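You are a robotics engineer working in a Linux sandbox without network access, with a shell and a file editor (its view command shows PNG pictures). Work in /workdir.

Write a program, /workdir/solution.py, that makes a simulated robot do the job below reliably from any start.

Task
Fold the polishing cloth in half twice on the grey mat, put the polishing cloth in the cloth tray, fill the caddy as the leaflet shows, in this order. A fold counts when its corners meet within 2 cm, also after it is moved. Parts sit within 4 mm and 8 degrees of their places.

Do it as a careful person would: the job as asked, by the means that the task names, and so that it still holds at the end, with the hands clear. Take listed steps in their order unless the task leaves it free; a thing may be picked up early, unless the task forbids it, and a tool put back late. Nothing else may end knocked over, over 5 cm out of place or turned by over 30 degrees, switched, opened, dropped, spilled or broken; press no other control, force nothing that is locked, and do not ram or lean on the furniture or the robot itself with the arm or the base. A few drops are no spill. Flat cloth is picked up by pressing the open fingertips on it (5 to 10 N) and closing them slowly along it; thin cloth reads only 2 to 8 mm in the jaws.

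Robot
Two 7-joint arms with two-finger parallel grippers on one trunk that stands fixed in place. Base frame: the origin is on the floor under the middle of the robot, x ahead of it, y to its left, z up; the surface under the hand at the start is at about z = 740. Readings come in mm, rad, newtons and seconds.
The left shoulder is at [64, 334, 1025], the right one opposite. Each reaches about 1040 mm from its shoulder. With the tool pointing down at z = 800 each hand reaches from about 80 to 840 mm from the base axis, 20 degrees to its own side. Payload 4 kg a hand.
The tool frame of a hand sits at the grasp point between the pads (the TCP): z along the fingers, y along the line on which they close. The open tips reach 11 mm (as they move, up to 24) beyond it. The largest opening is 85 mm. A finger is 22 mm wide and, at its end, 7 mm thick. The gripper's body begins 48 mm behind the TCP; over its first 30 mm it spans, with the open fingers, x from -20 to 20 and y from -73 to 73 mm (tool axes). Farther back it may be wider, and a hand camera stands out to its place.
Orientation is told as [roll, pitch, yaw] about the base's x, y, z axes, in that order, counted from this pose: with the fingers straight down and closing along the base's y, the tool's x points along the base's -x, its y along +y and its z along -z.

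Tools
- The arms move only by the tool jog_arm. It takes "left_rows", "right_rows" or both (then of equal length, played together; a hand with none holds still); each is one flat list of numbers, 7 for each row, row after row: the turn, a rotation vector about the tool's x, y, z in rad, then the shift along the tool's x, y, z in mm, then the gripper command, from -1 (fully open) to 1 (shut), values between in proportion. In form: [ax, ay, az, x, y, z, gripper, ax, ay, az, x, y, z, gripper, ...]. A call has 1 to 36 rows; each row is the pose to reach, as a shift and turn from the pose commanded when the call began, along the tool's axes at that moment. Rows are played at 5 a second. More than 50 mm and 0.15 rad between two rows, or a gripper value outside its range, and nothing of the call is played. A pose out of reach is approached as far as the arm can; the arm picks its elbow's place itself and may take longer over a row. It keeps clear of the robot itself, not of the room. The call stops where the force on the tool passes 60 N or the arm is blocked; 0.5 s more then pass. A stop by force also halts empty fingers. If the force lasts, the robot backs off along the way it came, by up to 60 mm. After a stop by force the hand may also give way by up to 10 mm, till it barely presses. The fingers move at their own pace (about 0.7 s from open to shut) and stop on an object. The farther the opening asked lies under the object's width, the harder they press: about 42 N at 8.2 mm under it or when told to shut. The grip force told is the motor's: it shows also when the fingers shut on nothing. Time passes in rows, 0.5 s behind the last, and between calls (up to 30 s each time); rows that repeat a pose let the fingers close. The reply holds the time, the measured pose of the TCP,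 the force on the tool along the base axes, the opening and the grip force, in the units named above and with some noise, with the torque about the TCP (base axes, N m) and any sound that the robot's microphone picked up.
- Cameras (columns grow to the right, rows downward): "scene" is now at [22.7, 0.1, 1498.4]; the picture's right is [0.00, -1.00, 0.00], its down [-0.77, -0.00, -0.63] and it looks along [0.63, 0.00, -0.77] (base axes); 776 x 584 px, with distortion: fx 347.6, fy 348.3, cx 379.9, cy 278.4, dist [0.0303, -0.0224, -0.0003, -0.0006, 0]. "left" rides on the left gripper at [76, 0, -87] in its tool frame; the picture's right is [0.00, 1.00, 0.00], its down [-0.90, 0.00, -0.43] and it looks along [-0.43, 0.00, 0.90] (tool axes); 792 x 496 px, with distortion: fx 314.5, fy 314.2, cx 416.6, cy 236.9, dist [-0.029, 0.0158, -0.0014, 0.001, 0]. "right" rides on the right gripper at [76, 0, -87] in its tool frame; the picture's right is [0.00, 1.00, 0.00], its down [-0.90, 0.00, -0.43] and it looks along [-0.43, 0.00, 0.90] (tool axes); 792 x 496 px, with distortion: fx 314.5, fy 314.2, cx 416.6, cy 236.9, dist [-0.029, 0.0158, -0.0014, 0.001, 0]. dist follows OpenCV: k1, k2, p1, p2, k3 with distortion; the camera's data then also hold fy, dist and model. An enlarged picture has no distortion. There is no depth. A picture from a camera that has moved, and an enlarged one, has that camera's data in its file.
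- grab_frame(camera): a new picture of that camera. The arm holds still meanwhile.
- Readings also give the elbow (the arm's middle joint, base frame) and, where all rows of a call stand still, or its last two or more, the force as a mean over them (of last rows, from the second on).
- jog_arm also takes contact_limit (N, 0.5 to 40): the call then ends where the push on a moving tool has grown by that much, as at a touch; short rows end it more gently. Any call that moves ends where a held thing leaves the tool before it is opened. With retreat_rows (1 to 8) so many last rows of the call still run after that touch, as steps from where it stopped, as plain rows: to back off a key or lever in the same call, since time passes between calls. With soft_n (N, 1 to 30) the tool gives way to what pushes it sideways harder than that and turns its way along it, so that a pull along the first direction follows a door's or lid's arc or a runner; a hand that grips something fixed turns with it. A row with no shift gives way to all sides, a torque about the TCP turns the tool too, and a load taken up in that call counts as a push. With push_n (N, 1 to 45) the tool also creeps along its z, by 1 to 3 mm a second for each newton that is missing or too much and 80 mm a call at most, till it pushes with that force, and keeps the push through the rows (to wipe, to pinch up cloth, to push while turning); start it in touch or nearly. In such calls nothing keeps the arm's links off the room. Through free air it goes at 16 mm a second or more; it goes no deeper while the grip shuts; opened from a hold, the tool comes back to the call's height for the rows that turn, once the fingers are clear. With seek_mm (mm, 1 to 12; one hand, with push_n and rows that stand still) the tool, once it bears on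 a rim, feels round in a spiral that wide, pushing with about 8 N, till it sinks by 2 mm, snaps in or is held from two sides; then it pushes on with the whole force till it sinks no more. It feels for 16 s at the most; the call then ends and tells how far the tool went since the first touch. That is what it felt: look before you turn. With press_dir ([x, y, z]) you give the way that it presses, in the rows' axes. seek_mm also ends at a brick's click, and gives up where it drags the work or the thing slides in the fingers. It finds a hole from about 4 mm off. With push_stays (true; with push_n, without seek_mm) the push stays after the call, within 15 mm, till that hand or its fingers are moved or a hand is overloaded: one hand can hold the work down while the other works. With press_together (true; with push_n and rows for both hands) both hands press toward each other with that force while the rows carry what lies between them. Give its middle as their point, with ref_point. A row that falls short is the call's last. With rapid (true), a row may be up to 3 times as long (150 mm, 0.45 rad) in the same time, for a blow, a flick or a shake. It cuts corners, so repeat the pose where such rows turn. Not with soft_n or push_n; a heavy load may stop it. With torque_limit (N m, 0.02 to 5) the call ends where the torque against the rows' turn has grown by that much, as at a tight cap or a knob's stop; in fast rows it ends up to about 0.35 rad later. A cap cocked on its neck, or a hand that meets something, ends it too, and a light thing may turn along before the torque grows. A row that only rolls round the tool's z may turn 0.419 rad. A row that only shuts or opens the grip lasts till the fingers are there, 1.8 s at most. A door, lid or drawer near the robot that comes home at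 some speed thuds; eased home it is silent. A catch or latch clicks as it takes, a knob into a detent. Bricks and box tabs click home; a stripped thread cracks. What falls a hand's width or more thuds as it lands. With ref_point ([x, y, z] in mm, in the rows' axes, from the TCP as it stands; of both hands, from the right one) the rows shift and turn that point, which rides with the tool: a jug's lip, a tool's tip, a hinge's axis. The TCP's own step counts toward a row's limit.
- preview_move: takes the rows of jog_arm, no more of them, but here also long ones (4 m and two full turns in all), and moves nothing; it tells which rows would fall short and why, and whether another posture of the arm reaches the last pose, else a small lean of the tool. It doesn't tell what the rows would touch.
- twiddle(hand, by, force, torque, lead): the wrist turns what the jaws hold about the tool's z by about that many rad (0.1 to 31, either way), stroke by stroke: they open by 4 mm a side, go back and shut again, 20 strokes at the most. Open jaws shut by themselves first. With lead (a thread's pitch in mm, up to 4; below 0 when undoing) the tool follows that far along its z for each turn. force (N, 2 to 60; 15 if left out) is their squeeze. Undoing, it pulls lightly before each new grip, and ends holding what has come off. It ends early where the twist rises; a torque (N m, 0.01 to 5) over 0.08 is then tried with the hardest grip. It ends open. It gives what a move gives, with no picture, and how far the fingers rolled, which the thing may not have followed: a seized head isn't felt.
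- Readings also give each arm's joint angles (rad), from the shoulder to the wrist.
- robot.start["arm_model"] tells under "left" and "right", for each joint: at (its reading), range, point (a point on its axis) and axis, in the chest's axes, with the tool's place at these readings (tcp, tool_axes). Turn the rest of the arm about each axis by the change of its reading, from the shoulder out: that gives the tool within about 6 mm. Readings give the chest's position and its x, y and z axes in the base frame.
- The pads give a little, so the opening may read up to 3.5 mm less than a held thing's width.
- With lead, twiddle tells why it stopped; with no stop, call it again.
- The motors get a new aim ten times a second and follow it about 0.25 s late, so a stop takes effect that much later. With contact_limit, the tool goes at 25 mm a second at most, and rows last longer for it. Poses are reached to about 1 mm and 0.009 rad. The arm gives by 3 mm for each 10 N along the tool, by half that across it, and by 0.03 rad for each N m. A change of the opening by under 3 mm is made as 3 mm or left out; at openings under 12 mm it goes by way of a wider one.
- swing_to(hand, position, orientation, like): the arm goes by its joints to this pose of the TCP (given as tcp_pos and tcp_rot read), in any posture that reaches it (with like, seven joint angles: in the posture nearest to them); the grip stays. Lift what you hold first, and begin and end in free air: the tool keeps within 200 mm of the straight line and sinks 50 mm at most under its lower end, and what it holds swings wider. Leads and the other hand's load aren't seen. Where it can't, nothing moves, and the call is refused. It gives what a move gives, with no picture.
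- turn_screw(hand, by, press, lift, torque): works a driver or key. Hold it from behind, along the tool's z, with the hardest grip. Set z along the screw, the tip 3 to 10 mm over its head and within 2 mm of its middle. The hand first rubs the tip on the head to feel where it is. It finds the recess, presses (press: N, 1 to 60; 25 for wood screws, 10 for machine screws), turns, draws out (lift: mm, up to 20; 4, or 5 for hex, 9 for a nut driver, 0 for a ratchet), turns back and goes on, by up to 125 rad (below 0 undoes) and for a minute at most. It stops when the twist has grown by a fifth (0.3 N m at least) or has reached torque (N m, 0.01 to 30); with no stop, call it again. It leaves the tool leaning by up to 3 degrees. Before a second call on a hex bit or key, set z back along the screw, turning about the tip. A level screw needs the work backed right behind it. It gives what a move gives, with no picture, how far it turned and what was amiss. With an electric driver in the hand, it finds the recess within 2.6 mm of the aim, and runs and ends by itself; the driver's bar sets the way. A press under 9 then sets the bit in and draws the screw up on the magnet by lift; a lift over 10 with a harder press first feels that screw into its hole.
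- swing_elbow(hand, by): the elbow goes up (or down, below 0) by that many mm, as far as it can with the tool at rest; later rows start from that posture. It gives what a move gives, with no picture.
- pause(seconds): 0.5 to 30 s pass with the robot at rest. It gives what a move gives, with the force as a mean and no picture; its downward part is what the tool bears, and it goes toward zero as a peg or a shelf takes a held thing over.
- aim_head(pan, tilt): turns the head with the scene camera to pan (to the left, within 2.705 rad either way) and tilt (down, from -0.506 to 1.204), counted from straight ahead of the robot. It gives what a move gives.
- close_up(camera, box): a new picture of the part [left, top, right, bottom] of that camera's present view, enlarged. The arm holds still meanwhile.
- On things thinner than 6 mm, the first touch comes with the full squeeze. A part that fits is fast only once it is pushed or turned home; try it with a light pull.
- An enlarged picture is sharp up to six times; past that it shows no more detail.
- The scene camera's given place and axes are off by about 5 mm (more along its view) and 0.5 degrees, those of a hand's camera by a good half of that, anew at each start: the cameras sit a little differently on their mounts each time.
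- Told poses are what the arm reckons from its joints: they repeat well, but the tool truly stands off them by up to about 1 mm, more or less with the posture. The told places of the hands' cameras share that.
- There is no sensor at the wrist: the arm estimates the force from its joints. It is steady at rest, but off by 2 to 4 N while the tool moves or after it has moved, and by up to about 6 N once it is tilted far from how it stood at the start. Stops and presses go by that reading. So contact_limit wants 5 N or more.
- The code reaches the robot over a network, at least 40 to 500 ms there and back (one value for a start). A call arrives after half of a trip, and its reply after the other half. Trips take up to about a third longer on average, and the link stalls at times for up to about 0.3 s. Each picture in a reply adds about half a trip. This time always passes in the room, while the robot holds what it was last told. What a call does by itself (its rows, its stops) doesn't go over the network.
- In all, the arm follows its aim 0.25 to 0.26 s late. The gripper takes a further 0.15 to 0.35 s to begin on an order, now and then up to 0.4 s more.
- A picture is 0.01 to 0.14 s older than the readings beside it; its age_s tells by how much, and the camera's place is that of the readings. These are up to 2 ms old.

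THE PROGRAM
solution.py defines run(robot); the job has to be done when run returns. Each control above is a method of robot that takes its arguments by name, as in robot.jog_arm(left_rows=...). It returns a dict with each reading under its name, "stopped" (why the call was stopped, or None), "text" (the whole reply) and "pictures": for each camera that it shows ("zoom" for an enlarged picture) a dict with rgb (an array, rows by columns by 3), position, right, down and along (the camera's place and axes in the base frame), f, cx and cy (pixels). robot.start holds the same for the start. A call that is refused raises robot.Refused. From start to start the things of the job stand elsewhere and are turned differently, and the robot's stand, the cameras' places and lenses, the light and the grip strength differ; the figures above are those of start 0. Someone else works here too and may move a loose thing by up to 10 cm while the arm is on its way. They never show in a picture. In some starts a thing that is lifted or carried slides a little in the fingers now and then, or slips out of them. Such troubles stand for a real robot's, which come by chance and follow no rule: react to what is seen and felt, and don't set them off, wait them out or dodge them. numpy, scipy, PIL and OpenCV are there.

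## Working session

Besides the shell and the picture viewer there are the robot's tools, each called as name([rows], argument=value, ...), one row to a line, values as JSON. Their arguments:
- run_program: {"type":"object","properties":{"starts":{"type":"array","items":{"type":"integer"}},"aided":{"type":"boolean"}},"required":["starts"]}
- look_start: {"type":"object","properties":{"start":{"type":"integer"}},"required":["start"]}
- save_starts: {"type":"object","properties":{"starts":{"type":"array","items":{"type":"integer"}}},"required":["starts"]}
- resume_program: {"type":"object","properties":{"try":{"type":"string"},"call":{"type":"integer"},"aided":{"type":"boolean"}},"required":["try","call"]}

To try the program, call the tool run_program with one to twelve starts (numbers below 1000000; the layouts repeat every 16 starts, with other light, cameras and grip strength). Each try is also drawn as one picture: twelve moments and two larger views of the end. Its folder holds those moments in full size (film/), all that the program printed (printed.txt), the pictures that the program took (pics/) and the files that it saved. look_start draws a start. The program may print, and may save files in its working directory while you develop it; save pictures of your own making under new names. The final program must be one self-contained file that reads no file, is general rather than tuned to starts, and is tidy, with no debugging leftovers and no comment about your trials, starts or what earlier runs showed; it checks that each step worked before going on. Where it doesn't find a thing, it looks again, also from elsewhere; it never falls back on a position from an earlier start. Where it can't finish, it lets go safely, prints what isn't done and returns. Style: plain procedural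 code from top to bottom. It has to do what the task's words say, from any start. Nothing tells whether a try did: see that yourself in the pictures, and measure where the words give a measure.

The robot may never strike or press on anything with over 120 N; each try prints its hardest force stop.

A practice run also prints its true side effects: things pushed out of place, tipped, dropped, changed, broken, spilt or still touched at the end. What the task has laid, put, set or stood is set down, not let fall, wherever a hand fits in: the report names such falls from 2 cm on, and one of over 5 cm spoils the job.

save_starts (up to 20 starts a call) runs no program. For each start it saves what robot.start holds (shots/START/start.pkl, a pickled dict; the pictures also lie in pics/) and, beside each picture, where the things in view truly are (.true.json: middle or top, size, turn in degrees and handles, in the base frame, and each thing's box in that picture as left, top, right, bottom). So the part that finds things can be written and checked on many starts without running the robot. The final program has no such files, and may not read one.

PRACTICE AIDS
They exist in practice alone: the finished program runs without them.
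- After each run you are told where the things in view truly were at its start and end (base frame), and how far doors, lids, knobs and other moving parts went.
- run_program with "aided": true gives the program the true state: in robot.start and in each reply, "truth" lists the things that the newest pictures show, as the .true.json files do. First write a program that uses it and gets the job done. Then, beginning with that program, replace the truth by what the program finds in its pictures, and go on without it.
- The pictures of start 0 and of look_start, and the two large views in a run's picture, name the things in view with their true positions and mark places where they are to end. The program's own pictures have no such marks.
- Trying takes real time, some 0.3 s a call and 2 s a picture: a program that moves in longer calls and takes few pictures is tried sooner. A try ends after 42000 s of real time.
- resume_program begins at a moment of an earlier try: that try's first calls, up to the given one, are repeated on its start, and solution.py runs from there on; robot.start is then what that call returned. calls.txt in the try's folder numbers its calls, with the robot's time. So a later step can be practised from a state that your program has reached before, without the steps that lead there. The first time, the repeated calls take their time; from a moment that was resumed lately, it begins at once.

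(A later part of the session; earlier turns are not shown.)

```bash
cd /workdir; sed -n 1,420p src/g_cloth.py
```

```text
# ---------------------------------------------------------------- room for the cloth

def spot(ahead, left, up=0.0):
    """A place counted from where the middle of the cloth's near edge is to lie."""
    return state["origin"] + vec(ahead, left, up)


def intrusion(spheres, depth, half_width):
    """How far these balls reach into a patch of the folding area."""
    ahead, left, _ = (spheres[:, :3] - state["origin"]).T
    return np.max(np.minimum(depth - ahead, left + half_width) + spheres[:, 3])


def in_the_way(name, foot, axis, half_width):
    """Whether a part lies in the folding area, or stands where the hand over it would knock it."""
    return intrusion(part_spheres(name, foot, axis), 370, 255 if axis[2] > 0.9 else half_width) > 0


def off_rim(p):
    """How far a place is outside the tray's rim; below zero inside it."""
    return np.abs(level(p - state["tray"]) @ spin(Z, state["tray turn"])).max() - TRAY[0] / 2


def ground(p):
    """The point of the mat, or of the tray's bottom, under a place."""
    return level(p, TABLE + 4 * (off_rim(p) < 0))


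def find_tray_again():
    tray = find_tray(look("scene", state["tray"], 330))
    need(tray is not None, "the tray is not to be seen")
    state["tray"], state["tray turn"] = tray


def move_away(name, room, half_width):
    """Set a part down outside the folding area, with that much room round it."""
    standing = state["parts"][name][1][2] > 0.9 or name != "lens brush"
    goals = [place for p in free_spots(name, lambda p: p[1] < spot(0, -200)[1])
             for place in ([(p, Z)] if standing else [lying(name, *p[:2], turn) for turn in (np.pi, -np.pi / 2)])]
    others = obstacles(name)
    goals = [(foot, axis) for foot, axis in goals if on_mat(foot, 15) and on_mat(foot + 125 * axis, 15)
             and not in_the_way(name, foot, axis, half_width) and distance(part_spheres(name, foot, axis), others) > room]
    _, goal = best_goal(name, goals[:12])
    need(goal, f"there is no place to put the {name}")
    shift_part(name, *goal)


def make_room(half_width):
    """Choose the folding area, to the right of the tray, and move out of it whatever is in the way."""
    for _ in range(8):
        survey()
        find_tray_again()
        edge = state["tray"][1] - TRAY[0] / 2 * (1 + abs(np.sin(state["tray turn"])))
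        state["origin"] = vec(np.clip(395, state["front"] + 55, state["front"] + 120), min(edge - 207, state["wall"] + 530), TABLE)
        name = next((name for name, place in state["parts"].items() if in_the_way(name, *place, half_width)), None)
        middle, angle = state["caddy"]
        caddy = caddy_spheres(middle, angle)
        blocks = intrusion(caddy, 150, 160) > 0
        shifts = sorted((vec(x, -y, 0) for x in range(0, 200, 10) for y in range(0, 160, 10)), key=norm)
        shifts = [shift for patch in [(200, 197)] + [(162, 172)] * bool(blocks) for shift in shifts if intrusion(caddy + [*shift, 0], *patch) < 0]
        if intrusion(caddy, 190, 185) > 0 and shift_caddy(shifts):
            continue
        if name:
            move_away(name, 15, half_width)
        elif blocks and state["parts"]:
            name = min(state["parts"], key=lambda name: distance(part_spheres(name, *state["parts"][name]), caddy))
            move_away(name, 60, half_width)
        else:
            return


def return_caddy():
    """Carry the caddy back if it had to make way for the cloth."""
    for _ in range(3):
        if norm(state["caddy shift"]) > 35:
            survey()
            shift_caddy([-share * state["caddy shift"] for share in (1, 0.8, 0.6)])


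# ---------------------------------------------------------------- seeing the cloth

def cloth_outline(centre, radius):
    """The outline of the cloth as the head sees it against the mat, with a point for each mm or so."""
    view = look("scene", centre, radius)
    cells = grid(state["front"] + np.arange(-2, 520), state["wall"] + np.arange(40, MAT[1] + 40), TABLE + 2)
    yellow = np.pad(evidence(view, "yellow")[1:-1, 1:-1], 1, constant_values=-1)
    if "lens brush" in state["parts"]:
        foot, axis = state["parts"]["lens brush"]
        handle = project(view, foot + rings([(-4, 12), (90, 12)]) @ axes_along(axis).T)
        cv2.fillConvexPoly(yellow, cv2.convexHull(handle.astype(np.int32)), -1)
    mask = cv2.morphologyEx((sample(view, yellow, cells) > 0).astype(np.uint8), cv2.MORPH_CLOSE, np.ones((3, 3)))
    contours = [c for c in cv2.findContours(mask, cv2.RETR_EXTERNAL, cv2.CHAIN_APPROX_NONE)[0] if cv2.contourArea(c) > 3000]
    need(contours, "the cloth is not to be seen")
    columns, rows = max(contours, key=cv2.contourArea)[:, 0].T
    note('truth', true_corners() - state['origin'] if TRUTH else 0) #dbg
    return level(cells[0, 0], TABLE) + np.column_stack([rows, columns, 0 * rows])


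def tip_toward(outline, way):
    """The cloth's farthest point that way, and the way into the cloth from there."""
    points = np.roll(outline, -np.argmax(outline @ way), axis=0)
    inward = unit(unit(points[35:70].mean(axis=0) - points[0]) + unit(points[-70:-35].mean(axis=0) - points[0]) - 0.3 * unit(way))
    return points[0], inward


def corner_toward(outline, way):
    """The cloth's corner that way, and how far in mm it is from a flat, square one."""
    points = np.roll(outline, -np.argmax(outline @ way), axis=0)[:, :2].astype(np.float32)
    lines = [cv2.fitLine(side, cv2.DIST_HUBER, 0, 0.01, 0.01)[:, 0] for side in (points[18:85], points[-85:-18])]
    normals = np.array([(line[1], -line[0]) for line in lines])
    meeting = np.linalg.lstsq(normals, [normal @ line[2:] for normal, line in zip(normals, lines)], rcond=None)[0]
    gaps = np.linalg.norm(points - meeting, axis=1)
    return level(points[gaps.argmin()], TABLE), gaps.min() + 25 * abs(normals[0] @ normals[1])


def near_edge(outline):
    """The cloth's near corners by hand, the ways along that edge (leftward) and off it, and the worst flaw in mm."""
    found = {hand: corner_toward(outline, SIDE[hand] * Y - X) for hand in HANDS}
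    corners = {hand: found[hand][0] for hand in HANDS}
    along = unit(corners["left"] - corners["right"])
    flaws = [flaw for _, flaw in found.values()] + [abs(norm(corners["left"] - corners["right"]) - CLOTH) / 2]
    note('edge', *[c - state['origin'] for c in corners.values()], np.array(flaws)) #dbg
    return corners, along, np.cross(along, Z), max(flaws)


def edge_scores(shade, on_cloth, faint):
    """For each cell, how well a layer's edge runs from there to the last column, with no other edge in the rows beyond it."""
    along, across = np.meshgrid(np.arange(-6, 7), np.arange(-6, 7))
    steps = []
    for slope in (0, -0.4, 0.4, -0.8, 0.8):
        u, w = np.array([across - slope * along, along + slope * across]) / np.hypot(1, slope)
        kernel = u * (np.exp(-u ** 2) - 0.085 * np.exp(-u ** 2 / 6)) * np.exp(-w ** 2 / 12)
        step = cv2.filter2D(shade, -1, 2 * kernel / np.abs(kernel).sum())
        steps.append(np.maximum(step, -0.4 * step) * (1 - 0.3 * abs(slope)))
    edge = np.clip((np.max(steps, axis=0) - faint) / (2 * faint), 0, 1) * on_cloth
    beyond = np.maximum.accumulate((edge * (np.argmax(steps, axis=0) < 3))[::-1])[::-1]
    scores = edge - 0.3 - 0.8 * np.pad(beyond[6:], ((0, 6), (0, 0)))
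    for column in range(scores.shape[1] - 2, -1, -1):
        scores[:, column] += np.maximum(scores[:, column + 1], ndimage.maximum_filter1d(scores[:, column + 1], 3) - 0.22)
    return scores


def corner_cells(corner, side, height):
    """Points half a mm apart round a near corner; rows and columns both run into the cloth."""
    inside = np.arange(-40, 68, 0.5)
    return corner + grid(inside, -side * inside, height)


def is_cloth(view, cells):
    return sample(view, ((np.abs(view["hue"] - 48) < 20) & (view["saturation"] > 0.17)).astype(np.float32), cells) > 0.5


def top_corner(views, corner, side, layers):
    """Where the two edges of the top layer meet, as a steep and a flat view agree on it.

    A curled corner looks blunt; its tip lies midway between the two shoulders.
    """
    cells, rises = corner_cells(corner, side, 3 * layers - 1), np.arange(-4, 6 * layers - 3)
    scores = np.zeros(cells.shape[:2]) - np.abs(rises - 2)[:, None, None]
    for view, faint, weight in zip(views, (0.015, 0.025), (0.6, 1)):
        cloth, pixels = is_cloth(view, cells), project(view, cells)
        need(cloth.mean() > 0.1, "the cloth's corner is not to be seen")
        shade = sample(view, np.log(cv2.GaussianBlur(view["rgb"][..., :2].mean(axis=2, dtype=np.float32), (0, 0), 0.7) + 6), cells)
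        shade = np.where(cloth, shade, np.minimum(shade, np.median(shade[cloth]) - 0.5))
        shown = ndimage.maximum_filter(cloth, 3) & np.all((pixels > 2) & (pixels + 3 < view["rgb"].shape[1::-1]), axis=-1)
        wedge = np.where(shown, edge_scores(shade, shown, faint) + edge_scores(shade.T, shown.T, faint).T, -500)
        sight = cells[108, 108] - view["place"]
        parallax = 2 * sight[:2] * (1, -side) / sight[2]
        scores += [weight * ndimage.shift(ndimage.maximum_filter(wedge, 3), rise * parallax, order=0, cval=-500) for rise in rises]
    rise, row, column = np.unravel_index(np.argmax(scores), scores.shape)
    rows, columns = np.indices(cells.shape[:2])
    nearby = np.where(np.hypot(rows - row, columns - column) < 50, scores.max(axis=0) + 0.3 * (rows + columns), -np.inf)
    shoulders = [np.argmax(nearby + bias * (rows - columns)) for bias in (0.7, -0.7)]
    return cells.reshape(-1, 3)[shoulders].mean(axis=0) + rises[rise] * Z


def lowest_corner(view, corner, side, top):
    """The corner that shows from under the top one near where it is expected; if none does, it lies hidden."""
    cells, inward = corner_cells(corner, side, 1.5), vec(1, -side, 0)
    cloth = ndimage.binary_opening(is_cloth(view, cells), np.ones((3, 3)))
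    labels = ndimage.label(cloth)[0]
    cloth = labels == np.argmax(np.bincount(labels[cloth], minlength=1))
    points = cells[cloth & (cv2.GaussianBlur(cloth.astype(np.float32), (0, 0), 5) < 0.4)]
    covered = unproject(view, project(view, top), corner[2] + 1.5)
    points = points[(np.linalg.norm(points - corner, axis=1) < 22) & (np.linalg.norm(points - covered, axis=1) > 5)]
    if len(points):
        return ground(points[np.argmin(points @ inward)] - 1.5 * inward)
    return corner + inward * np.maximum(inward * (top - corner), 0)


def stray_edges(corner):
    """How many square mm of edges run across the folded cloth whose near right corner lies there."""
    step_aside(*HANDS)
    view, cells = look("scene", corner + vec(80, 80, 0), 130), corner + grid(np.arange(-15, 180), np.arange(-15, 180), 6)
    inner = ndimage.binary_erosion(ndimage.binary_fill_holes(is_cloth(view, cells)), iterations=38)
    steps = ndimage.gaussian_gradient_magnitude(sample(view, np.log(view["value"]), cells), 1)
    note('flap', int(np.sum(steps[inner] > 0.03))); tag('flap') #dbg
    return np.sum(steps[inner] > 0.03)


# ---------------------------------------------------------------- handling the cloth

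def slant(hand, inward, forward=0.0):
    """The tool closing along x, with its camera outward and its fingers pointing inward and forward."""
    return pointed(pointed(upright(SIDE[hand] * Y), -SIDE[hand] * Y, inward), X, forward)


def closing_along(hand, way):
    """The tool straight down and closing that way, with its camera outward or away from the robot."""
    side = np.cross(Z, way)
    return upright(side * np.sign(side @ (X + 1.5 * SIDE[hand] * Y)))


def within_reach(hand, place):
    return norm(level(place - SHOULDER[hand])) < 735


def step_aside(*hands):
    """Take the hands up and out to their own sides."""
    ways = {}
    for hand in hands:
        p = state["aim"][hand][0]
        ways[hand] = [(level(p, max(p[2], 860)),), (spot(20, SIDE[hand] * 300, 190), upright(X), 30)]
    need(move(ways, step=48), "a hand was stopped on its way")


def kept_clear(p, R):
    """The waypoint that has the shut fingertips at p, with the tool set more upright if it would touch something."""
    def room(waypoint):
        own = hand_spheres(0)
        own[:, :3] = waypoint[0] + own[:, :3] @ waypoint[1].T
        return min(distance(own[8:], obstacles()), 12)

    lean = np.cross(R[:, 2], -Z)
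    return max((tips_at(p, spin(lean, share * np.arcsin(norm(lean))) @ R) for share in (0, 0.25, 0.5, 0.75, 1)), key=room)


def sweep(grips, layers, drop):
    """Pin the cloth with one finger and slowly sweep its edge against that finger with the other, which is lower by that drop.

    The drop has to be less than the cloth's thickness, or the pinning finger bears no load and the lowest layer slides under it.
    """
    press, steps = 2 if layers == 1 else 5, int(min(bite for _, _, bite in grips.values()) / 3.3)
    above, down, shut = {}, {}, {}
    for hand, (edge, inward, bite) in grips.items():
        spare = next((spare for spare in (10 + 2 * layers, 9) if abs(off_rim(edge - spare * inward)) > 13), 6)
        R, gap = closing_along(hand, inward), bite + spare
        stretch = level(edge + bite * inward - SHOULDER[hand])
        lean = np.clip((norm(stretch) - 705) / 250, 0.15 * (OTHER[hand] in state["pinching"] and R[0, 0] > 0.95), 0.2)
        R = pointed(R, R[:, 0], lean * np.sign(stretch @ R[:, 0]))

        def at(opening, height=0):
            tilt = min(drop / (opening + 7), 0.035 * min(layers, 2))
            up = height - press + 10 * lean + (opening / 2 + 7) * tilt
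            return tips_at(ground(edge) + (bite - opening / 2) * inward + up * Z, pointed(R, inward, tilt), opening)
        above[hand], down[hand] = [at(gap, 100)] * bool(norm(tips(hand) - edge) > 60) + [at(gap, 26)], at(gap)
        shut[hand] = [at(opening) for opening in (*np.linspace(gap, 13, steps)[1:], 0)]
    need(move(above, step=48), "a hand was stopped on its way to the cloth")
    move(down, step=6, hold=1, contact_limit=22 + 8 * (layers > 1))
    need(all(tips(hand)[2] < ground(tips(hand))[2] + 14 for hand in grips), "a finger met something on its way to the cloth")
    note('F', *[state['now'][hand + '_wrist_force'][2] for hand in grips]) #dbg
    move(shut, hold=3)
    note('W', layers, *[width(hand) for hand in grips]) #dbg


def pinch(grips, layers=1, least=1.35):
    """Take hold of the cloth; a grip is a point of its edge, the way into it and how far in to pin it.

    A hand that gets too little tries again farther in.
    """
    need(layers > 1 or all(clear_of_rim(edge, inward) for edge, inward, _ in grips.values()), "the cloth lies against the tray")
    for more, least in ((0, least), (0.6, least), (1.2, 0.9)):
        sweep(grips, layers, 0.68 * layers + more * (layers == 1))
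        state["pinching"].update({hand: bite for hand, (_, _, bite) in grips.items() if width(hand) >= least})
        grips = {hand: (edge, inward, bite + 6) for hand, (edge, inward, bite) in grips.items() if hand not in state["pinching"]}
        if not grips:
            return
        move({hand: [(state["aim"][hand][0] + 3 * Z, None, 24), (state["aim"][hand][0] + 20 * Z,)] for hand in grips}, step=10)
    raise Failed("the fingers can't get hold of the cloth")


def pinch_tips(found):
    """Pinch tips of the cloth (place, way in, flaw), and note which hands have got a clean corner."""
    pinch({hand: (tip, inward, 32) for hand, (tip, inward, _) in found.items()})
    state["by corner"].update({hand: flaw < 14 and width(hand) < 3.6 for hand, (_, _, flaw) in found.items()})


def release(*hands):
    """Open the fingers a little and draw them up without dragging the cloth."""
    move({hand: (state["aim"][hand][0] + 3 * Z, None, 24) for hand in hands}, hold=1)
    ways = {}
    for hand in hands:
        p, R = state["aim"][hand]
        ways[hand] = [(p + 25 * Z - 8 * level(R[:, 2]), None, 36), (p + 70 * Z - 20 * level(R[:, 2]),)]
        state["pinching"].pop(hand, None)
    move(ways, step=20)


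def carry(ways, **options):
    """Move the fingertips that pinch the cloth through these places and rotations."""
    arrived = move({hand: [kept_clear(p, R) for p, R in way] for hand, way in ways.items()}, **options)
    state["pinching"] = {hand: bite for hand, bite in state["pinching"].items() if width(hand) > 0.7}
    need(all(hand in state["pinching"] for hand in ways), "the cloth slipped")
    need(arrived or "contact_limit" in options, "a hand was stopped as it carried the cloth")


def carry_abreast(span, way, aside=0.0, **options):
    """Carry the cloth with the hands side by side; the way is a list of (ahead, up, slant)."""
    carry({hand: [(spot(ahead, aside + SIDE[hand] * span / 2, up), slant(hand, inward, inward / 5 + max(spot(ahead, 0)[0] - 680, 0) / 400))
                  for ahead, up, inward in way] for hand in HANDS}, **options)


def lay_out(span, aside=0.0, drag=0.0):
    """Lay the hanging cloth down away from the robot, so that its lowest part is nearest, and look at it."""
    if span > 330:
        carry_abreast(span, [(-20, 235, 0.5), (40, 175, 0.3), (155, 85, 0.15)], step=30)
        carry_abreast(span - 15, [(190, 62, 0.12)])
    else:
        carry_abreast(span, [(-20 - drag, 298, 0.6), (85 - drag, 205, 0.6), (225 - drag, 80, 0.3), (262, 52, 0.3)], aside, step=30)
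    return cloth_outline(spot(110, 0), 230)


def straighten(span, outline, tolerance):
    """Lay the cloth, held by two corners, down anew till its near edge lies straight and centred. Returns its outline and whether it does."""
    aside = 0.0
    for tries in range(3):
        corners, along, _, flaw = near_edge(outline)
        off_centre = (corners["left"] + corners["right"])[1] / 2 - spot(0, 0)[1]
        if flaw < tolerance + 2 * tries and -15 < off_centre < 8 and along[1] > 0.99:
            return outline, True
        if tries < 2:
            aside = np.clip(aside - off_centre * (flaw < 16), -40, 40)
            carry_abreast(span, [(105, 260, 0.6), (55, 335, 0.6), (-20, 335, 0.6)], aside, hold=4)
            outline = lay_out(span, aside, 55)
    return outline, False


def take_near_side():
    """Pinch the cloth as it lies: its nearest tip with the right hand, its edge near the leftmost tip with the left."""
    step_aside(*HANDS)
    outline = cloth_outline(spot(150, 40), 400)
    near, inward = tip_toward(outline, -X - 0.5 * Y)
    left = tip_toward(outline, Y)[0]
    along = unit(left - near)
    back = np.cross(along, Z)
    side = outline[np.abs((left - outline) @ along - 55) < 2]
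    pinch({"right": (near, inward, 33)})
    carry({"right": [(tips("right") + 8 * Z, pointed(state["aim"]["right"][1], Y - 0.5 * X, 0.3))]})
    pinch({"left": (side[np.argmin(side @ back)], back, 38)})


def hang(taut):
    """Lift the cloth by both grips and, if asked, draw them apart till it is taut. Returns their distance."""
    span = min(norm(tips("left") - tips("right")), 380)
    carry_abreast(span, [(110, 150, 0.3), (90, 340, 0.6), (-20, 365, 0.6)], hold=1 if taut else 4)
    if taut:
        carry_abreast(min(span + 120, 410), [(-20, 365, 0.6)], step=2.2, contact_limit=5)
        note('taut', span, norm(tips("left") - tips("right")), state['now']['left_wrist_force'], state['now']['right_wrist_force']) #dbg
        span = norm(tips("left") - tips("right")) - 5
        carry_abreast(span, [(-20, 365, 0.6)], hold=4)
    return span


def trail(hand):
    """Let the cloth hang from one hand and lay it down so that its lowest part lies near the other. Returns its outline."""
    step_aside(OTHER[hand])
    carry({hand: [(spot(ahead, SIDE[hand] * out, up), slant(hand, inward, inward / 5))
                  for ahead, out, up, inward in ((150, 110, 220, 0.45), (20, 40, 365, 0.6), (0, 20, 365, 0.6), (0, 20, 365, 0.6),
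                                                 (90, 70, 240, 0.6), (230, 170, 55, 0.6))]}, step=30)
    return cloth_outline(spot(110, 0), 230)


def can_take(hand, tip, inward):
    """Whether this hand gets at a tip of the cloth while the other holds its far side."""
    ahead, left, _ = tip - state["origin"]
    return -SIDE[hand] * left < min(120, 150 - 1.2 * ahead) and within_reach(hand, tip + 32 * inward)


def clear_of_rim(edge, inward):
    """Whether the fingers can pinch the cloth's edge here without the tray's rim between or under them."""
    outer, inner = off_rim(edge - 16 * inward), off_rim(edge + 36 * inward)
    return outer * inner > 0 and min(abs(outer + 2), abs(inner + 2)) > 10


def fingers_fit(tip, inward):
    """Whether the open fingers can come down on either side of this tip of the cloth."""
    outer, inner = tip - 16 * inward, tip + 36 * inward
    fingers = np.array([[*p + up * Z, radius] for p in (outer, inner) for up, radius in ((12, 14), (60, 25), (110, 55))])
    return distance(fingers, obstacles()) > 0 and min(outer[0], inner[0]) > state["front"] + 4 and clear_of_rim(tip, inward)


def best_tip(outline, angles, cost):
    """Of the cloth's tips in these directions, the cheapest that is like a corner. Returns it, the way in and its flaw."""
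    options = [(*tip_toward(outline, heading(angle)), corner_toward(outline, heading(angle))[1]) for angle in angles]
    return min(options, key=lambda option: min(option[2], 60) + cost(*option[:2]) + 100 * (not fingers_fit(*option[:2])))


def lowest_tip(hand, outline):
    """The corner that hung lowest and now lies nearest, for this hand to take."""
    return best_tip(outline, np.pi + np.linspace(-0.8, 0.8, 5), lambda tip, inward: tip[0] / 4 + 25 * (not can_take(hand, tip, inward)))


def take_any_tip():
    """Pinch a tip of the cloth wherever it has come to lie, and lift it."""
    def cost(tip, inward):
        missed = sum(norm(tip - earlier) < 25 for earlier in state["tips tried"])
        return norm(tip - spot(100, 0)) / 10 + 60 * missed + 200 * (not any(within_reach(hand, tip + 32 * inward) for hand in HANDS))

    for hand in HANDS:
        park(hand)
    tip, inward, flaw = best_tip(cloth_outline(spot(150, 60), 420), np.arange(16) * np.pi / 8, cost)
    hand = "left" if tip[1] > 0 else "right"
    state["tips tried"].append(tip)
    step_aside(*HANDS)
    pinch_tips({hand: (tip, inward, flaw)})
    carry({hand: [(tips(hand) + 110 * Z, state["aim"][hand][1])]})
```

```bash
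cd /workdir; sed -n 420,800p src/g_cloth.py
```

```text
def take_with_both_hands():
    """Give each free hand a grip on the cloth. Returns whether the grips will bear a pull."""
    if "tips tried" not in state:
        state["tips tried"], state["by corner"] = [], dict.fromkeys(HANDS, False)
        take_near_side()
        return False
    if not state["pinching"]:
        take_any_tip()
    for hand in HANDS:
        if hand not in state["pinching"]:
            pinch_tips({hand: lowest_tip(hand, trail(OTHER[hand]))})
    return True


def near_tips(outline):
    """For each hand, the near corner on its side, the way into the cloth there and the corner's flaw."""
    corners, along, back, _ = near_edge(outline)
    return {hand: (corners[hand], unit(back - SIDE[hand] * along), corner_toward(outline, SIDE[hand] * Y - X)[1]) for hand in HANDS}


def take_near_corners(span):
    """Lay the open cloth down and take it anew by its near corners."""
    carry_abreast(span, [(235, 36, 0.2)])
    release(*HANDS)
    step_aside(*HANDS)
    pinch_tips(near_tips(cloth_outline(spot(110, 0), 230)))


def take_lowest_tip(span, outline):
    """Let go with the hand that has held longer and, if it gets there, pinch the cloth's lowest tip with it."""
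    hand = next(iter(state["pinching"]))
    if state["by corner"][hand] and not can_take(hand, *lowest_tip(hand, outline)[:2]):
        hand = OTHER[hand]
    if span <= 330:
        carry_abreast(span, [(240, 48, 0.6)])
    release(hand)
    tip, inward, flaw = lowest_tip(hand, outline)
    note('tip', hand, tip - state['origin'], inward, flaw) #dbg
    if can_take(hand, tip, inward):
        pinch_tips({hand: (tip, inward, flaw)})


def open_out(tolerance):
    """Hang the cloth from both hands and lay it out. Returns its outline if it lies flat; if not, takes a better grip."""
    span = hang(take_with_both_hands())
    by_edge = 255 < span < 308
    outline = lay_out(span, drag=30 * by_edge)
    corners, along, _, flaw = near_edge(outline)
    open_wide = span < 310 and along[1] > 0.9 and flaw < 20
    if by_edge and along[1] > 0.9 and flaw < (45 if span > 275 or all(state["by corner"].values()) else 12):
        if min(corner[0] for corner in corners.values()) < spot(16, 0)[0]:
            outline, flat = straighten(span, outline, tolerance)
            if flat:
                return outline
            open_wide = True
    if open_wide and all(fingers_fit(tip, inward) for tip, inward, _ in near_tips(outline).values()):
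        take_near_corners(span)
    else:
        take_lowest_tip(span, outline)
    return None


def spread():
    """Lay the cloth out flat, whatever state it is in, and keep hold of its far corners. Returns its outline.

    Whichever way a cloth hangs, its lowest point is a corner. So each hand in turn takes the lowest point,
    till they hold the two ends of one edge. A hand that loses its grip takes a new one in the next round.
    """
    for rounds in range(10):
        try:
            if (outline := open_out(11 + max(rounds - 3, 0))) is not None:
                return outline
        except Failed as trouble:
            note('LOST', trouble, list(state['pinching'])) #dbg
            need(len(state["pinching"]) < 2, str(trouble))
    raise Failed("the cloth won't lie flat")


def edge_axes(corners):
    """The ways along the near edge (leftward) and off it."""
    along = unit(corners["left"] - corners["right"])
    return along, np.cross(along, Z)


def fold_once(outline):
    """Bring the far corners, which the hands hold, back onto the near ones, and return these.

    The lower half turns a little as the fold rolls over it, so the aim is taken again just before the end.
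    """
    def ways(steps):
        along, back = edge_axes(corners)
        middle = (corners["left"] + corners["right"]) / 2 - 2 * along
        return {hand: [(middle + (insets[hand] + ahead) * back + SIDE[hand] * (span / 2 + 5 * share) * along + up * Z,
                        Rotation.from_rotvec(turns[hand] * share).as_matrix() @ firsts[hand]) for ahead, up, share in steps] for hand in HANDS}

    corners, along, back, _ = near_edge(outline)
    tag('flat') #dbg
    span = np.clip(norm(tips("left") - tips("right")), 262, 285)
    insets = {hand: np.interp(width(hand), (1.9, 2.3), (28, 17)) for hand in HANDS}
    firsts = {hand: state["aim"][hand][1] for hand in HANDS}
    turns = {hand: turn_between(firsts[hand], pointed(closing_along(hand, back - SIDE[hand] * along), 0.1 * back - SIDE[hand] * along, 0.25))
             for hand in HANDS}
    if not succeeds(carry, ways(((217, 78, 0), (167, 105, 0.1), (117, 110, 0.3), (62, 80, 0.6), (36, 52, 0.78))), step=30, hold=1):
        need(all(tips(hand)[0] < corners[hand][0] + 120 for hand in HANDS), "the cloth slipped")
    outline = cloth_outline(spot(60, 0), 200)
    for hand in HANDS:
        moved = outline[np.argmax(outline @ (SIDE[hand] * along - back))]
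        note('moved', hand, moved - corners[hand], state['pinching'].get(hand)) #dbg
        if norm(moved - corners[hand]) < 35:
            corners[hand] = moved
    move({hand: [kept_clear(p, R) for p, R in way] for hand, way in ways(((14, 33, 0.9), (0, 10, 1))).items()}, step=20, hold=1)
    release(*HANDS)
    return corners


def finger_way(hand, places, layers, heights):
    """Waypoints for the shut fingertips, straight down, at these heights over that many layers of cloth."""
    R = upright(state["aim"][hand][1][:, 0])
    return [tips_at(ground(place) + (2 * layers + up) * Z, R) for place, up in zip(places, heights)]


def pat(places, layers):
    """Tip over what stands up at the top layer's rim and press it flat; a place is a point of the rim and the way in."""
    def way(insides, heights):
        return {hand: finger_way(hand, place + np.outer(insides, inward), layers, heights) for hand, (place, inward) in places.items()}

    need(move(way((42, 42), (60, 25)), step=48), "a hand was stopped on its way to the cloth")
    move(way((40, 12, 8, 8), (13, 11, 6, -3.5)), step=10, hold=1)
    note('F', *[state['now'][hand + '_wrist_force'][2] for hand in places]) #dbg
    move(way((8, 8), (15, 50)))


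def rub(strokes, layers, press=2.0):
    """Draw the top layer along with the shut fingertips; a stroke is a place and a shift. Short ones are left out."""
    def way(shares, heights):
        return {hand: finger_way(hand, place + np.outer(shares, shift), layers, heights) for hand, (place, shift) in strokes.items()}

    strokes = {hand: stroke for hand, stroke in strokes.items() if norm(stroke[1]) > 3.5}
    if strokes:
        note('rub', *[x for hand, (p, s) in strokes.items() for x in (hand, p - state['origin'], s)]) #dbg
        need(move(way((0, 0), (70, 30)), step=48), "a hand was stopped on its way to the cloth")
        move(way((0, 0, 0, 1), (10, -press, -press, -press)), step=8, hold=1)
        note('F', *[state['now'][hand + '_wrist_force'][2] for hand in strokes]) #dbg
        move(way((1, 1), (15, 60)), step=45)


def peek(places, layers):
    """Look aslant at near corners of the cloth; a place is a corner and its side. Returns where the top layer's and the lowest lie."""
    views, seen = {hand: [] for hand in places}, {}
    for out, up, tip in ((65, 180, 0), (125, 150, 0.12)):
        ways, centres = {}, {}
        for hand, (corner, side) in places.items():
            outward, centres[hand] = heading(2.1 * side), corner + vec(12, -8 * side, 2 * layers)
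            R = pointed(upright(outward), -outward, tip)
            ways[hand] = (centres[hand] + out * outward + up * Z - R @ state["cameras"][hand]["place"], R, OPEN)
        need(move(ways, step=48, hold=1), "a hand was stopped on its way")
        for hand in places:
            views[hand].append(look(hand, centres[hand], 58))
    for hand, (corner, side) in places.items():
        top = top_corner(views[hand], corner, side, layers)
        seen[hand] = ground(top), lowest_corner(views[hand][0], corner, side, top)
        peeked(hand, corner, side, layers, top, seen[hand][1]) #dbg
    return seen


def match_corners(corners):
    """Rub the top layer till its corners lie on the two below. Returns the lower two, and how far to the right the top layer lies."""
    along, back = edge_axes(corners)
    inward = {hand: unit(back - SIDE[hand] * along) for hand in HANDS}
    pat({hand: (corners[hand], inward[hand]) for hand in HANDS}, 2)
    outward = dict.fromkeys(HANDS, np.zeros(3))
    for tries in range(6):
        seen = peek({hand: (corners[hand], SIDE[hand]) for hand in HANDS}, 2)
        for hand, (_, outermost) in seen.items():
            if norm(outward[hand]) > 8 and (outermost - corners[hand]) @ unit(outward[hand]) > 9:
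                seen[hand] = outermost, corners[hand]
        tops, corners = ({hand: seen[hand][layer] for hand in HANDS} for layer in (0, 1))
        errors = {hand: corners[hand] + 3 * inward[hand] - 3 * along - tops[hand] for hand in HANDS}
        note('errors', *errors.values()) #dbg
        need(max(map(norm, errors.values())) < 60, "the first fold is far out")
        left, right = (errors[hand] @ along for hand in HANDS)
        aside, stretch = (left + right) / 2, max(left - right - 8, 0) / 2
        if max(abs(aside), stretch, *(abs(error @ back) for error in errors.values())) < 4.5 + 1.5 * tries:
            return corners, aside + 3
        behind = {hand: max(errors[hand] @ back, 0) * back for hand in HANDS}
        outward = {hand: 1.2 * max(SIDE[hand] * aside + stretch, 0) * SIDE[hand] * along + min(errors[hand] @ back, 0) * back for hand in HANDS}
        rub({hand: (tops[hand] + 110 * back - 22 * SIDE[hand] * along, 1.3 * behind[hand]) for hand in HANDS}, 2)
        rub({hand: (tops[hand] + behind[hand] + 36 * inward[hand], outward[hand]) for hand in HANDS}, 2)
    raise Failed("the corners of the first fold won't meet")


def left_behind():
    """Whether the lower layer still lies on the mat where the right hand has lifted the cloth's end."""
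    view = look("right", tips("right"), 95)
    cells = level(tips("right"), TABLE + 1) + grid(np.arange(-35, -5), np.arange(26, 38), 0)
    note('behind', np.mean(sample(view, evidence(view, "yellow"), cells) > 0), true_corners() - tips('right') if TRUTH else 0) #dbg
    return np.mean(sample(view, evidence(view, "yellow"), cells) > 0) > 0.5


def fold_again(corners, beyond, bite):
    """Take the left end of the doubled cloth with both hands and turn it over onto the right end, like a page, or that far beyond.

    Returns whether the hands had both layers; if not, they have put the end back.
    """
    along, back = edge_axes(corners)
    step_aside(*HANDS)
    outline = cloth_outline(spot(80, 0), 200)

    def rim(outline, corner, outward, ahead):
        points = outline[np.abs((outline - corner) @ back - ahead) < 6]
        need(len(points), "the cloth is not where it was")
        return corner + ahead * back + np.max((points - corner) @ outward) * outward

    depth = np.max(((outline - corners["left"]) @ back)[(corners["left"] - outline) @ along < 60], initial=0) - 7
    note('depth', depth, beyond) #dbg
    need(130 < depth < 180, "the first fold is not in half")
    pinch({"left": (rim(outline, corners["left"], along, depth - 14), -along, 44)}, layers=2, least=3.1)
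    carry({"left": [(tips("left") + 14 * Z, pointed(pointed(upright(back), -back, 0.2), -along, 0.9))]})
    drawn = cloth_outline(corners["left"] + vec(60, -40, 0), 120)
    tag('left'); note('corner', tip_toward(drawn, along - back)[0] - corners['left']) #dbg
    pinch({"right": (rim(drawn, tip_toward(drawn, along - back)[0], along, 54), -along, bite)}, layers=2, least=3.1)
    starts = {hand: (tips(hand), state["aim"][hand][1]) for hand in HANDS}
    ends = {"left": rim(outline, corners["right"], -along, depth - 22) + (52 - beyond) * along,
            "right": corners["right"] + 58 * back + (60 - beyond) * along}
    short = (norm(level(ends["left"] - SHOULDER["left"])) - 690) / 290
    lasts = {"left": pointed(pointed(upright(back), back, np.clip(short / 2, -0.1, 0.2)), -along, max(short + 0.1, 0.64)),
             "right": pointed(upright(back), along, 0.9)}

    def ways(steps):
        return {hand: [(level(p, TABLE) + share * (ends[hand] - level(p, TABLE)) + up * Z,
                        Rotation.from_rotvec(turn_between(R, lasts[hand]) * min(1.6 * share, 1)).as_matrix() @ R) for share, up in steps]
                for hand, (p, R) in starts.items()}

    carry(ways([(0.1, 38)]), step=30, hold=1)
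    if left_behind():
        carry(ways([(0, 14)]), step=12)
        release("right")
        step_aside("right")
        release("left")
        return False
    carry(ways(((0.3, 74), (0.5, 90))), step=30, hold=1)
    raise_elbow()
    carry(ways(((0.7, 77), (0.88, 47), (1, 20))), step=30, hold=1)
    note('W', *map(width, HANDS)); look("scene", spot(70, -70), 120); tag('down') #dbg
    move({hand: (state["aim"][hand][0] + 3 * Z, None, 26) for hand in HANDS}, hold=1)
    state["pinching"].clear()
    wiped = {"left": (state["aim"]["left"][0] - 52 * along - 7 * Z,),
             "right": tips_at(ends["right"] - 58 * along + 14 * Z, pointed(upright(back), along, 0.36), 26)}
    move({hand: [wiped[hand], (wiped[hand][0] + vec(0, 40 * (hand == "left"), 60),)] for hand in HANDS}, step=15)
    stray_edges(corners["right"]); tag('wiped') #dbg
    for most in (100, 300):
        iron(corners["right"], along)
        if stray_edges(corners["right"]) < most:
            return True
    raise Failed("a layer of the cloth flipped over")


def hold_down(place):
    """Press the folded cloth to the mat there with the left hand's shut fingertips."""
    way = [tips_at(place + up * Z, slant("left", 0.5)) for up in (80, 30, 5)]
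    need(move({"left": way[:2]}, step=48) and move({"left": way[2]}, step=8, hold=1), "a hand was stopped on its way to the cloth")
    note('pin', state['now']['left_wrist_force']) #dbg


def let_up():
    """Lift the left hand off the cloth that it held down."""
    move({"left": [(state["aim"]["left"][0] + shift,) for shift in (20 * Z, vec(0, 90, 90))]})


def iron(corner, along):
    """Hold the folded cloth down and stroke its right edge open and flat."""
    back = np.cross(along, Z)
    pin = corner + 38 * back + 130 * along
    need(move({"right": tips_at(corner + 60 * back + 30 * along + 70 * Z, upright(back))}, step=48), "a hand was stopped on its way")
    hold_down(pin)
    for ahead, up in ((130, 1), (55, -2), (18, -2)):
        end = corner + ahead * back
        stroke = finger_way("right", end + np.outer((70, 70, 70, 4, 4), unit(pin - end)), 4, (40, 20, up, up, 30))
        need(move({"right": stroke[:2]}) and move({"right": stroke[2:]}, step=10), "a hand was stopped as it stroked the cloth")
    let_up()


def match_top_corner(hand, corner, along, goal, tolerance):
    """Rub the uppermost of the four corners till it lies about so far ahead and left of the lowest.

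    A rub drags the layer below along too, so on the mat the slack is first taken up with the cloth held down.
    """
    back = np.cross(along, Z)
    diagonal = unit(along + back)
    for tries in range(6):
        top, lowest = peek({hand: (corner, -1)}, 4)[hand]
        if tries == 0 and off_rim(corner) < 0:
            corner = lowest
        error = corner + goal[0] * back + goal[1] * along - top
        note('error', error) #dbg
        need(norm(error) < 60, "the second fold is far out")
        if norm(error) < tolerance + 1.5 * tries:
            return
        error -= tolerance / 3 * unit(error)
        inward, press = max(error @ along, 0) * along + max(error @ back, 0) * back, 2 + 0.6 * tries
        outward = error - inward
        rub({hand: (top + 100 * unit(inward) + 25 * diagonal, 1.2 * inward)}, 4, press)
        held = hand == "right" and tries == 0 and norm(outward) > 3.5
        if held:
            hold_down(corner + 50 * diagonal + 95 * outward / min(outward @ along, outward @ back))
        if error @ along < -10 and tries % 2:
            rub({hand: (top + 125 * back + 22 * along, (error @ along) * along)}, 4, press)
        else:
            rub({hand: (top + inward + 30 * diagonal, 1.1 * outward)}, 4, press)
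        pat({hand: (corner, diagonal)}, 4)
        if held:
            let_up()
    raise Failed("the corners of the second fold won't meet")


def folded_outline():
    """Look at the tray and the cloth with the hands out of the way, and check that the cloth is a square of half its size."""
    step_aside(*HANDS)
    need(move({"left": (spot(-20, 480, 200),)}), "a hand was stopped on its way")
    find_tray_again()
    outline = cloth_outline(spot(80, 130), 280)
    sides = cv2.minAreaRect(outline[:, :2].astype(np.float32))[1]
    note('square', np.array(sides), max(map(off_rim, outline)), min(map(off_rim, outline))) #dbg
    need(all(0.44 < side / CLOTH < 0.62 for side in sides), "the cloth has come unfolded")
    return outline


def draw_into_tray(outline):
    """Take the folded cloth by its last crease and draw it over the rim into the tray.

    The pinch pulls the upper layers ahead; with the fingers pointing forward, the bend round their tips makes up for that.
    """
    far, near = (corner_toward(outline, Y + side * X)[0] for side in (1, -1))
    crease = outline[np.argmin(np.linalg.norm(outline - (far + near) / 2 + 5 * X, axis=1))]
    pinch({"left": (crease, np.cross(unit(far - near), Z), 28)}, layers=4)
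    left = heading(state["tray turn"] + np.pi / 2)
    R, end = closing_along("left", left), state["tray"] + 56 * left
    way = [(tips("left") + vec(10, 20, 30), 0), (end - 190 * left + 75 * Z, 0.25), (end - 60 * left + 62 * Z, 0.55), (end + 20 * Z, 0.6)]
    carry({"left": [(p, pointed(R, left, lean)) for p, lean in way]}, step=25, hold=1)
    release("left")


def put_in_tray():
    """Move the folded cloth into the tray and see that its corners still meet there."""
    for _ in range(4):
        outline = folded_outline()
        if max(map(off_rim, outline)) < 0:
            match_top_corner("left", ground(corner_toward(outline, -X - Y)[0]), heading(state["tray turn"] + np.pi / 2), (1, 4), 10)
            need(max(map(off_rim, folded_outline())) < 0, "the cloth lies on the tray's rim")
            return
        need(min(map(off_rim, outline)) > 10, "the cloth lies on the tray's rim")
        if not succeeds(draw_into_tray, outline):
            free_hands()
    raise Failed("the cloth won't go into the tray")


def fold_cloth():
    """Spread the cloth, fold it twice and put it in the tray."""
    if not succeeds(attempt, make_room, 215, tries=3):
        attempt(make_room, 180)
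    note('origin', state['origin'], state['front']) #dbg
    corners = fold_once(spread())
    for bite in (44, 47, 50):
        corners, aside = match_corners(corners)
        tag('once') #dbg
        beyond = np.clip(aside - 1, -2, 7)
        if fold_again(corners, beyond, bite):
            break
    else:
        raise Failed("the fingers can't get hold of both layers")
    match_top_corner("right", corners["right"], edge_axes(corners)[0], (-4, -6), 8)
    tag('twice') #dbg
    put_in_tray()
    tag('tray') #dbg
```

```bash
cd /workdir; cat src/x_run.py src/z_dev.py; cat dev/k1.py; cat /tmp/j.py; cat dev/dl.py
```

```text
# ---------------------------------------------------------------- the job

def note_start(robot):
    """Take in the first readings."""
    start = robot.start
    state.update(robot=robot, now=start, arms=start["arm_model"], gap=dict.fromkeys(HANDS, OPEN), held=None, pinching={},
                 parts={}, seated=set(), tried=[], cameras={}, fix=dict.fromkeys((*HANDS, "scene"), np.zeros(6)))
    state["aim"], state["caddy shift"] = {hand: pose(hand) for hand in HANDS}, np.zeros(3)
    for hand in HANDS:
        view, (p, R) = view_of(start["pictures"][hand]), pose(hand)
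        state["cameras"][hand] = dict(view, place=R.T @ (view["place"] - p), axes=view["axes"] @ R)


def get_ready():
    """Bring the arms into a known posture, find the things and tune the cameras to the arms."""
    robot = state["robot"]
    robot.aim_head(pan=0, tilt=0.9)
    state["cameras"]["scene"] = view_of(robot.grab_frame(camera="scene")["pictures"]["scene"])
    move({"left": (vec(400, 300, 1020),), "right": (vec(430, -230, 1020),)})
    swing("left", vec(300, 420, 1000), upright(X))
    swing("right", vec(380, -260, 1000), upright(X))
    move({"right": (vec(215, -320, 1000),)}, hold=1)
    view = look("scene", vec(560, -60, TABLE), 480)
    tray = find_tray(view)
    need(tray is not None, "the tray is not to be seen")
    state["tray"], state["tray turn"] = tray
    find_bounds(view, tray[0])
    note('bounds', state['front'], state['wall'], *state['leaflet']) #dbg
    survey()
    calibrate()


def calibrate():
    """Tune the hand cameras on the fingers, then the head's on where they see the tray and the caddy."""
    for _ in range(3):
        before = state["tray"], state["caddy"][0]
        R = pointed(upright(X), X, 0.5)
        travel("left", before[0] + vec(-105, 0, 220), R, OPEN)
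        travel("right", vec(before[1][0] - 40, max(before[1][1], state["wall"] + 150), 950), R, OPEN)
        tuned = [calibrate_hand_camera(hand) for hand in HANDS]
        close = find_tray(look("left", before[0], 175)), find_caddy(look("right", before[1], 130))
        for hand in HANDS:
            park(hand)
        view = look("scene", (before[0] + before[1]) / 2, 380)
        seen = find_tray(view), find_caddy(view)
        need(seen[0] and seen[1], "the tray or the caddy is not to be seen")
        state["tray"], state["caddy"] = seen[0][0], seen[1]
        if all(tuned) and all(close) and all(norm(a[0] - b) < 4 for a, b in zip(seen, before)):
            break
    else:
        raise Failed("the cameras can't be tuned")
    true, pixels = np.array([place for place, _ in close]), project(view, np.array([place for place, _ in seen]))
    doubt = vec(3, 3, 6, 0.005, 0.005, 0.005)
    state["fix"]["scene"] = doubt * least_squares(
        lambda q: np.append((project(corrected(view, q * doubt), true) - pixels) * 2, q), np.zeros(6)).x
    state["tray"], state["caddy"] = true[0], close[1]
    find_bounds(corrected(view, state["fix"]["scene"]), true[0])
    note('calib', true, state['fix']['scene'][:3], state['fix']['scene'][3:] * 1000, state['front'], state['wall']) #dbg


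def succeeds(step, /, *arguments, **options):
    """Whether a step runs through without a mishap."""
    try:
        step(*arguments, **options)
    except (Failed, state["robot"].Refused) as trouble:
        note('FAILED', step.__name__, trouble) #dbg
        state["trouble"] = str(trouble)
        return False
    return True


def put_back():
    """Set the held part down on a free place of the mat."""
    name, foot, _ = state["held"]
    p, R = pose("right")
    move({"right": (p + 30 * Z,)}, step=15)
    drop = min(np.min(state["load"][:, :3] @ R[2] - state["load"][:, 3]), foot @ R[2])
    poses = [(level(spot - turned @ foot, TABLE - drop), turned)
             for spot in free_spots(name, lambda place: True)[:6] for turned in (spin(Z, k * np.pi / 4) @ R for k in range(8))]
    set_down(name, *best_pose(poses, width("right") + 15, obstacles(), R, 70)[1:])


def free_hands():
    """After a mishap: set down what is held, open the jaws and lift the hands."""
    for hand in HANDS:
        state["aim"][hand] = pose(hand)
    if state["held"] and holds(state["held"][0]) and not succeeds(put_back) and state["held"]:
        move({"right": (level(pose("right")[0], TABLE),)}, step=10, contact_limit=6)
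        state["aim"]["right"] = pose("right")
        let_go()
    state["held"] = None
    if state["pinching"]:
        places = {hand: tips(hand) - state["origin"] for hand in state["pinching"]}
        ways = {hand: kept_clear(spot(max(ahead, min(up, 220)), left * (0.7 if up > 150 else 1), min(up, 35)), state["aim"][hand][1])
                for hand, (ahead, left, up) in places.items()}
        succeeds(move, ways, step=20, contact_limit=10)
        release(*places)
    for hand in HANDS:
        p, R = state["aim"][hand]
        if p[2] < 860:
            move({hand: [(p + 2 * Z, None, min(width(hand) + 15, OPEN)), (p + 2 * Z,), (p + 90 * Z,)]}, step=20)


def attempt(step, *arguments, tries=4):
    """Do a step, starting it afresh after a mishap."""
    for _ in range(tries):
        if succeeds(step, *arguments):
            return
        succeeds(free_hands)
    raise Failed(state["trouble"])


def fill_caddy():
    """Put the parts into their holes in the leaflet's order, looking after each at what is in."""
    for _ in range(8):
        survey()
        missing = [name for name in PARTS if name not in state["seated"]]
        if not missing:
            return
        fill_hole(missing[0])
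    raise Failed(f"the {missing[0]} won't stay in its hole")


def run(robot):
    note_start(robot)
    steps = [("find the things", get_ready, 3), ("fold the cloth twice and put it in the tray", fold_cloth, 7),
             ("put the caddy back", return_caddy, 3), ("fill the caddy", fill_caddy, 12)]
    while steps and succeeds(attempt, steps[0][1], tries=steps[0][2]):
        del steps[0]
    if steps:
        print(f"Stopped because {state['trouble']}. Not done: {'; '.join(title for title, _, _ in steps)}.")
        if "origin" in state:
            succeeds(return_caddy)
            succeeds(free_hands)
    else:
        print("The cloth lies folded twice in the tray and the caddy is filled.")
    for hand in HANDS:
        if "leaflet" in state and "caddy" in state:
            succeeds(park, hand)


# ---- dev only
import os, re, sys, pickle, time, traceback
say = print
LOG = []
def note(*a):
    def f(x):
        if isinstance(x, np.ndarray): return str(np.round(x, 2 if x.size and abs(x).max() < 7 else 0).tolist()).replace('.0,', ',').replace('.0]', ']').replace(' ', '')
        if isinstance(x, (float, np.floating)): return f'{x:.2f}'
        return str(x)
    with open('out.txt', 'a') as o: o.write(' '.join(f(x) for x in a) + '\n')
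def variant():
    m = re.search(r'start(\d+)', os.getcwd()); return int(m.group(1)) // 16 if m else None
TRUTH = {}
def true_corners(): return np.array(TRUTH['polishing cloth']['own_corners'])
class Spy:
    def __init__(s, robot):
        s.r = robot; s.start = robot.start; s.Refused = robot.Refused; s.n = 0; s.t0 = time.time(); s.clock = 0
        for t in robot.start.get('truth', []): TRUTH[t['name']] = t
    def __getattr__(s, name):
        def call(**kw):
            if time.time() - s.t0 > globals().get('LIMIT', 1e9): raise TimeoutError
            who = '<'.join(f.name for f in traceback.extract_stack()[::-1][1:5] if f.name not in ('move', 'look', 'run', '<module>', '<listcomp>'))
            try: r = getattr(s.r, name)(**kw)
            except s.Refused as e: note('REFUSED', name, who, e); raise
            s.n += 1; s.clock = r.get('clock', s.clock)
            for t in r.get('truth') or []: TRUTH[t['name']] = t
            e = dict(n=s.n, name=name, who=who, kw=kw, r={k: v for k, v in r.items() if k != 'pictures'}, aim=dict(state.get('aim', {})))
            e['state'] = pickle.dumps({k: v for k, v in state.items() if k not in ('robot', 'cameras', 'now')})
            for k, p in (r.get('pictures') or {}).items():
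                e['pic'] = dict(p, rgb=cv2.imencode('.jpg', np.ascontiguousarray(p['rgb']), [1, 97, cv2.IMWRITE_JPEG_SAMPLING_FACTOR, cv2.IMWRITE_JPEG_SAMPLING_FACTOR_444])[1]); e['fix'] = dict(state.get('fix', {}))
            with open('log.pkl', 'ab') as o: pickle.dump(e, o)
            t = f'#{s.n} [{s.clock:.0f} {time.time()-s.t0:.0f}] {name[:5]} {who}'
            if 'left_tcp_pos' in r:
                for h in HANDS:
                    if h + '_rows' in kw or kw.get('hand') == h:
                        t += f" |{h[0]} {r[h+'_tcp_pos']} F{np.round(r[h+'_wrist_force']).astype(int).tolist()} w{r[h+'_gripper_width']} e{np.round(r[h+'_elbow']).astype(int).tolist()} j{np.min(JOINT_LIMIT-np.abs(r[h+'_joint angles'])):.2f}"
                ex = [l for l in r['text'].split('\n') if l and not l.startswith(('clock', 'left_', 'right_', 'chest', 'head', 'left joints', 'right joints', 'truth'))]
                t += ' ' + ' '.join(ex)[:260]
            else: t += ' ' + kw.get('camera', '')
            note(t.replace(', ', ','))
            return r
        return call
main_run = globals().get('run')
def run(robot):
    try: (globals().get('experiment') or main_run)(Spy(robot))
    except Exception:
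        note(traceback.format_exc()); say(traceback.format_exc()[-600:])
def snap(tag, c, r):
    look('scene', c, r)
    if TRUTH: note('K', tag, true_corners() - state['origin'], TRUTH['polishing cloth']['top_z'] - 740)
def tag(name):
    if not TRUTH: note('K', name); return
    k = true_corners(); note('K', name, k - state['origin'], TRUTH['polishing cloth']['top_z'] - 740, round(cdist(k, k).max(), 1))
    if name == 'flat':
        far = np.argsort(-k[:, 2] - k[:, 0])
        state['want'] = {s: [max(part, key=lambda i: s * k[i, 1]) for part in (far[:2], far[2:])] for s in (1, -1)}
    if name == 'tray': say('spread', round(cdist(k, k).max(), 1))
def peeked(hand, corner, side, layers, top, low):
    o = state['origin']; t = ''; w = None
    if TRUTH:
        k = true_corners(); w = state['want'][side] if layers == 2 else (state['want'][1][1], state['want'][-1][1]); t = ('err', top - k[w[0]], (low - k[w[1]])[:2], 'mem', (corner - k[w[1]])[:2], 'rel', k - k[w[1]], list(map(int, w)), round(cdist(k, k).max()))
    note('P', hand[0], layers, top - o, (low - o)[:2], *t)
    with open('peeks.pkl', 'ab') as f: pickle.dump(dict(n=state['robot'].n, hand=hand, corner=corner, side=side, layers=layers, top=top, low=low, k=true_corners() if TRUTH else None, want=w), f)

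LIMIT = 70 * 60
def experiment(robot):
    note_start(robot); attempt(get_ready, tries=3)
    for k in range(2):
        if succeeds(fold_cloth) or robot.n > 130: break
        succeeds(free_hands)
    print(state.get('trouble'))
import sys; sys.argv=sys.argv[:1]
exec(open('/workdir/dev/dl.py').read())
import pickle
for st in (1410,1414,1415,1416,1417,1421):
    Ls=load('067',st); n=[e['n'] for e in Ls if 'left_behind' in e['who']][0]; print(st)
    for e in Ls:
        if n-2<=e['n']<=n+9 and 'right_tcp_pos' in e['r'] and ('right_rows' in e['kw'] or e['kw'].get('hand')=='right'):
            r=e['r']; state['now']=r; p,R=pose('right'); print('  ',e['n'],e['name'][:7],np.round(p),np.round(r['right_joint angles'],2),np.round(r['right_elbow']),'ideal',np.round(posture('right',p,R)[0][4:],2),np.round(posture('right',p,R)[1]))
import sys,importlib; sys.path.insert(0,'/workdir'); sys.path.insert(0,'/workdir/dev')
import glob
exec(''.join(open(f).read() for f in sorted(glob.glob('/workdir/src/[a-y]_*.py'))),globals())
from logs import load,starts,pic,tr
from montage import montage
from truth import truth
def note(*a): print(*[np.round(x,2) if isinstance(x,(float,np.ndarray)) else x for x in a])
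def V(e): return view_of(pic(e))
def bgr(v): return np.ascontiguousarray(v['rgb'][...,::-1])
def show(ims,cols=3,scale=1,lab=None): montage(ims,cols,'/workdir/view/a.png',scale,lab)
def VV(e):
    v=V(e); f=e.get('fix',{}).get(e['kw']['camera'])
    return develop(corrected(v,f) if f is not None else v)
def pics(run,st,rx):
    import re
    return [e for e in load(run,st) if 'pic' in e and re.search(rx,e['who']+' '+e['kw']['camera'])]
def over(v,name,foot,axis,im=None,col=(255,0,255)):
    im=bgr(v).copy() if im is None else im
    for sh,pr in PARTS[name]['shape']:
        cv2.polylines(im,[cv2.convexHull((project(v,foot+rings(pr)@axes_along(axis).T)*16).astype(np.int32))],True,col,1,cv2.LINE_AA,4)
    return im
def world(st):
    T=truth(st%16); m=vec(*T['grey mat']['top']); state.update(front=m[0]-345,wall=m[1]-458,seated=set(),tried=[],parts={})
    state['leaflet']=vec(m[0]+120,m[1]+35,740),vec(m[0]+120,m[1]-365,740); state['cameras']={'scene':{'place':vec(23,0,1498)}}
    return T
```

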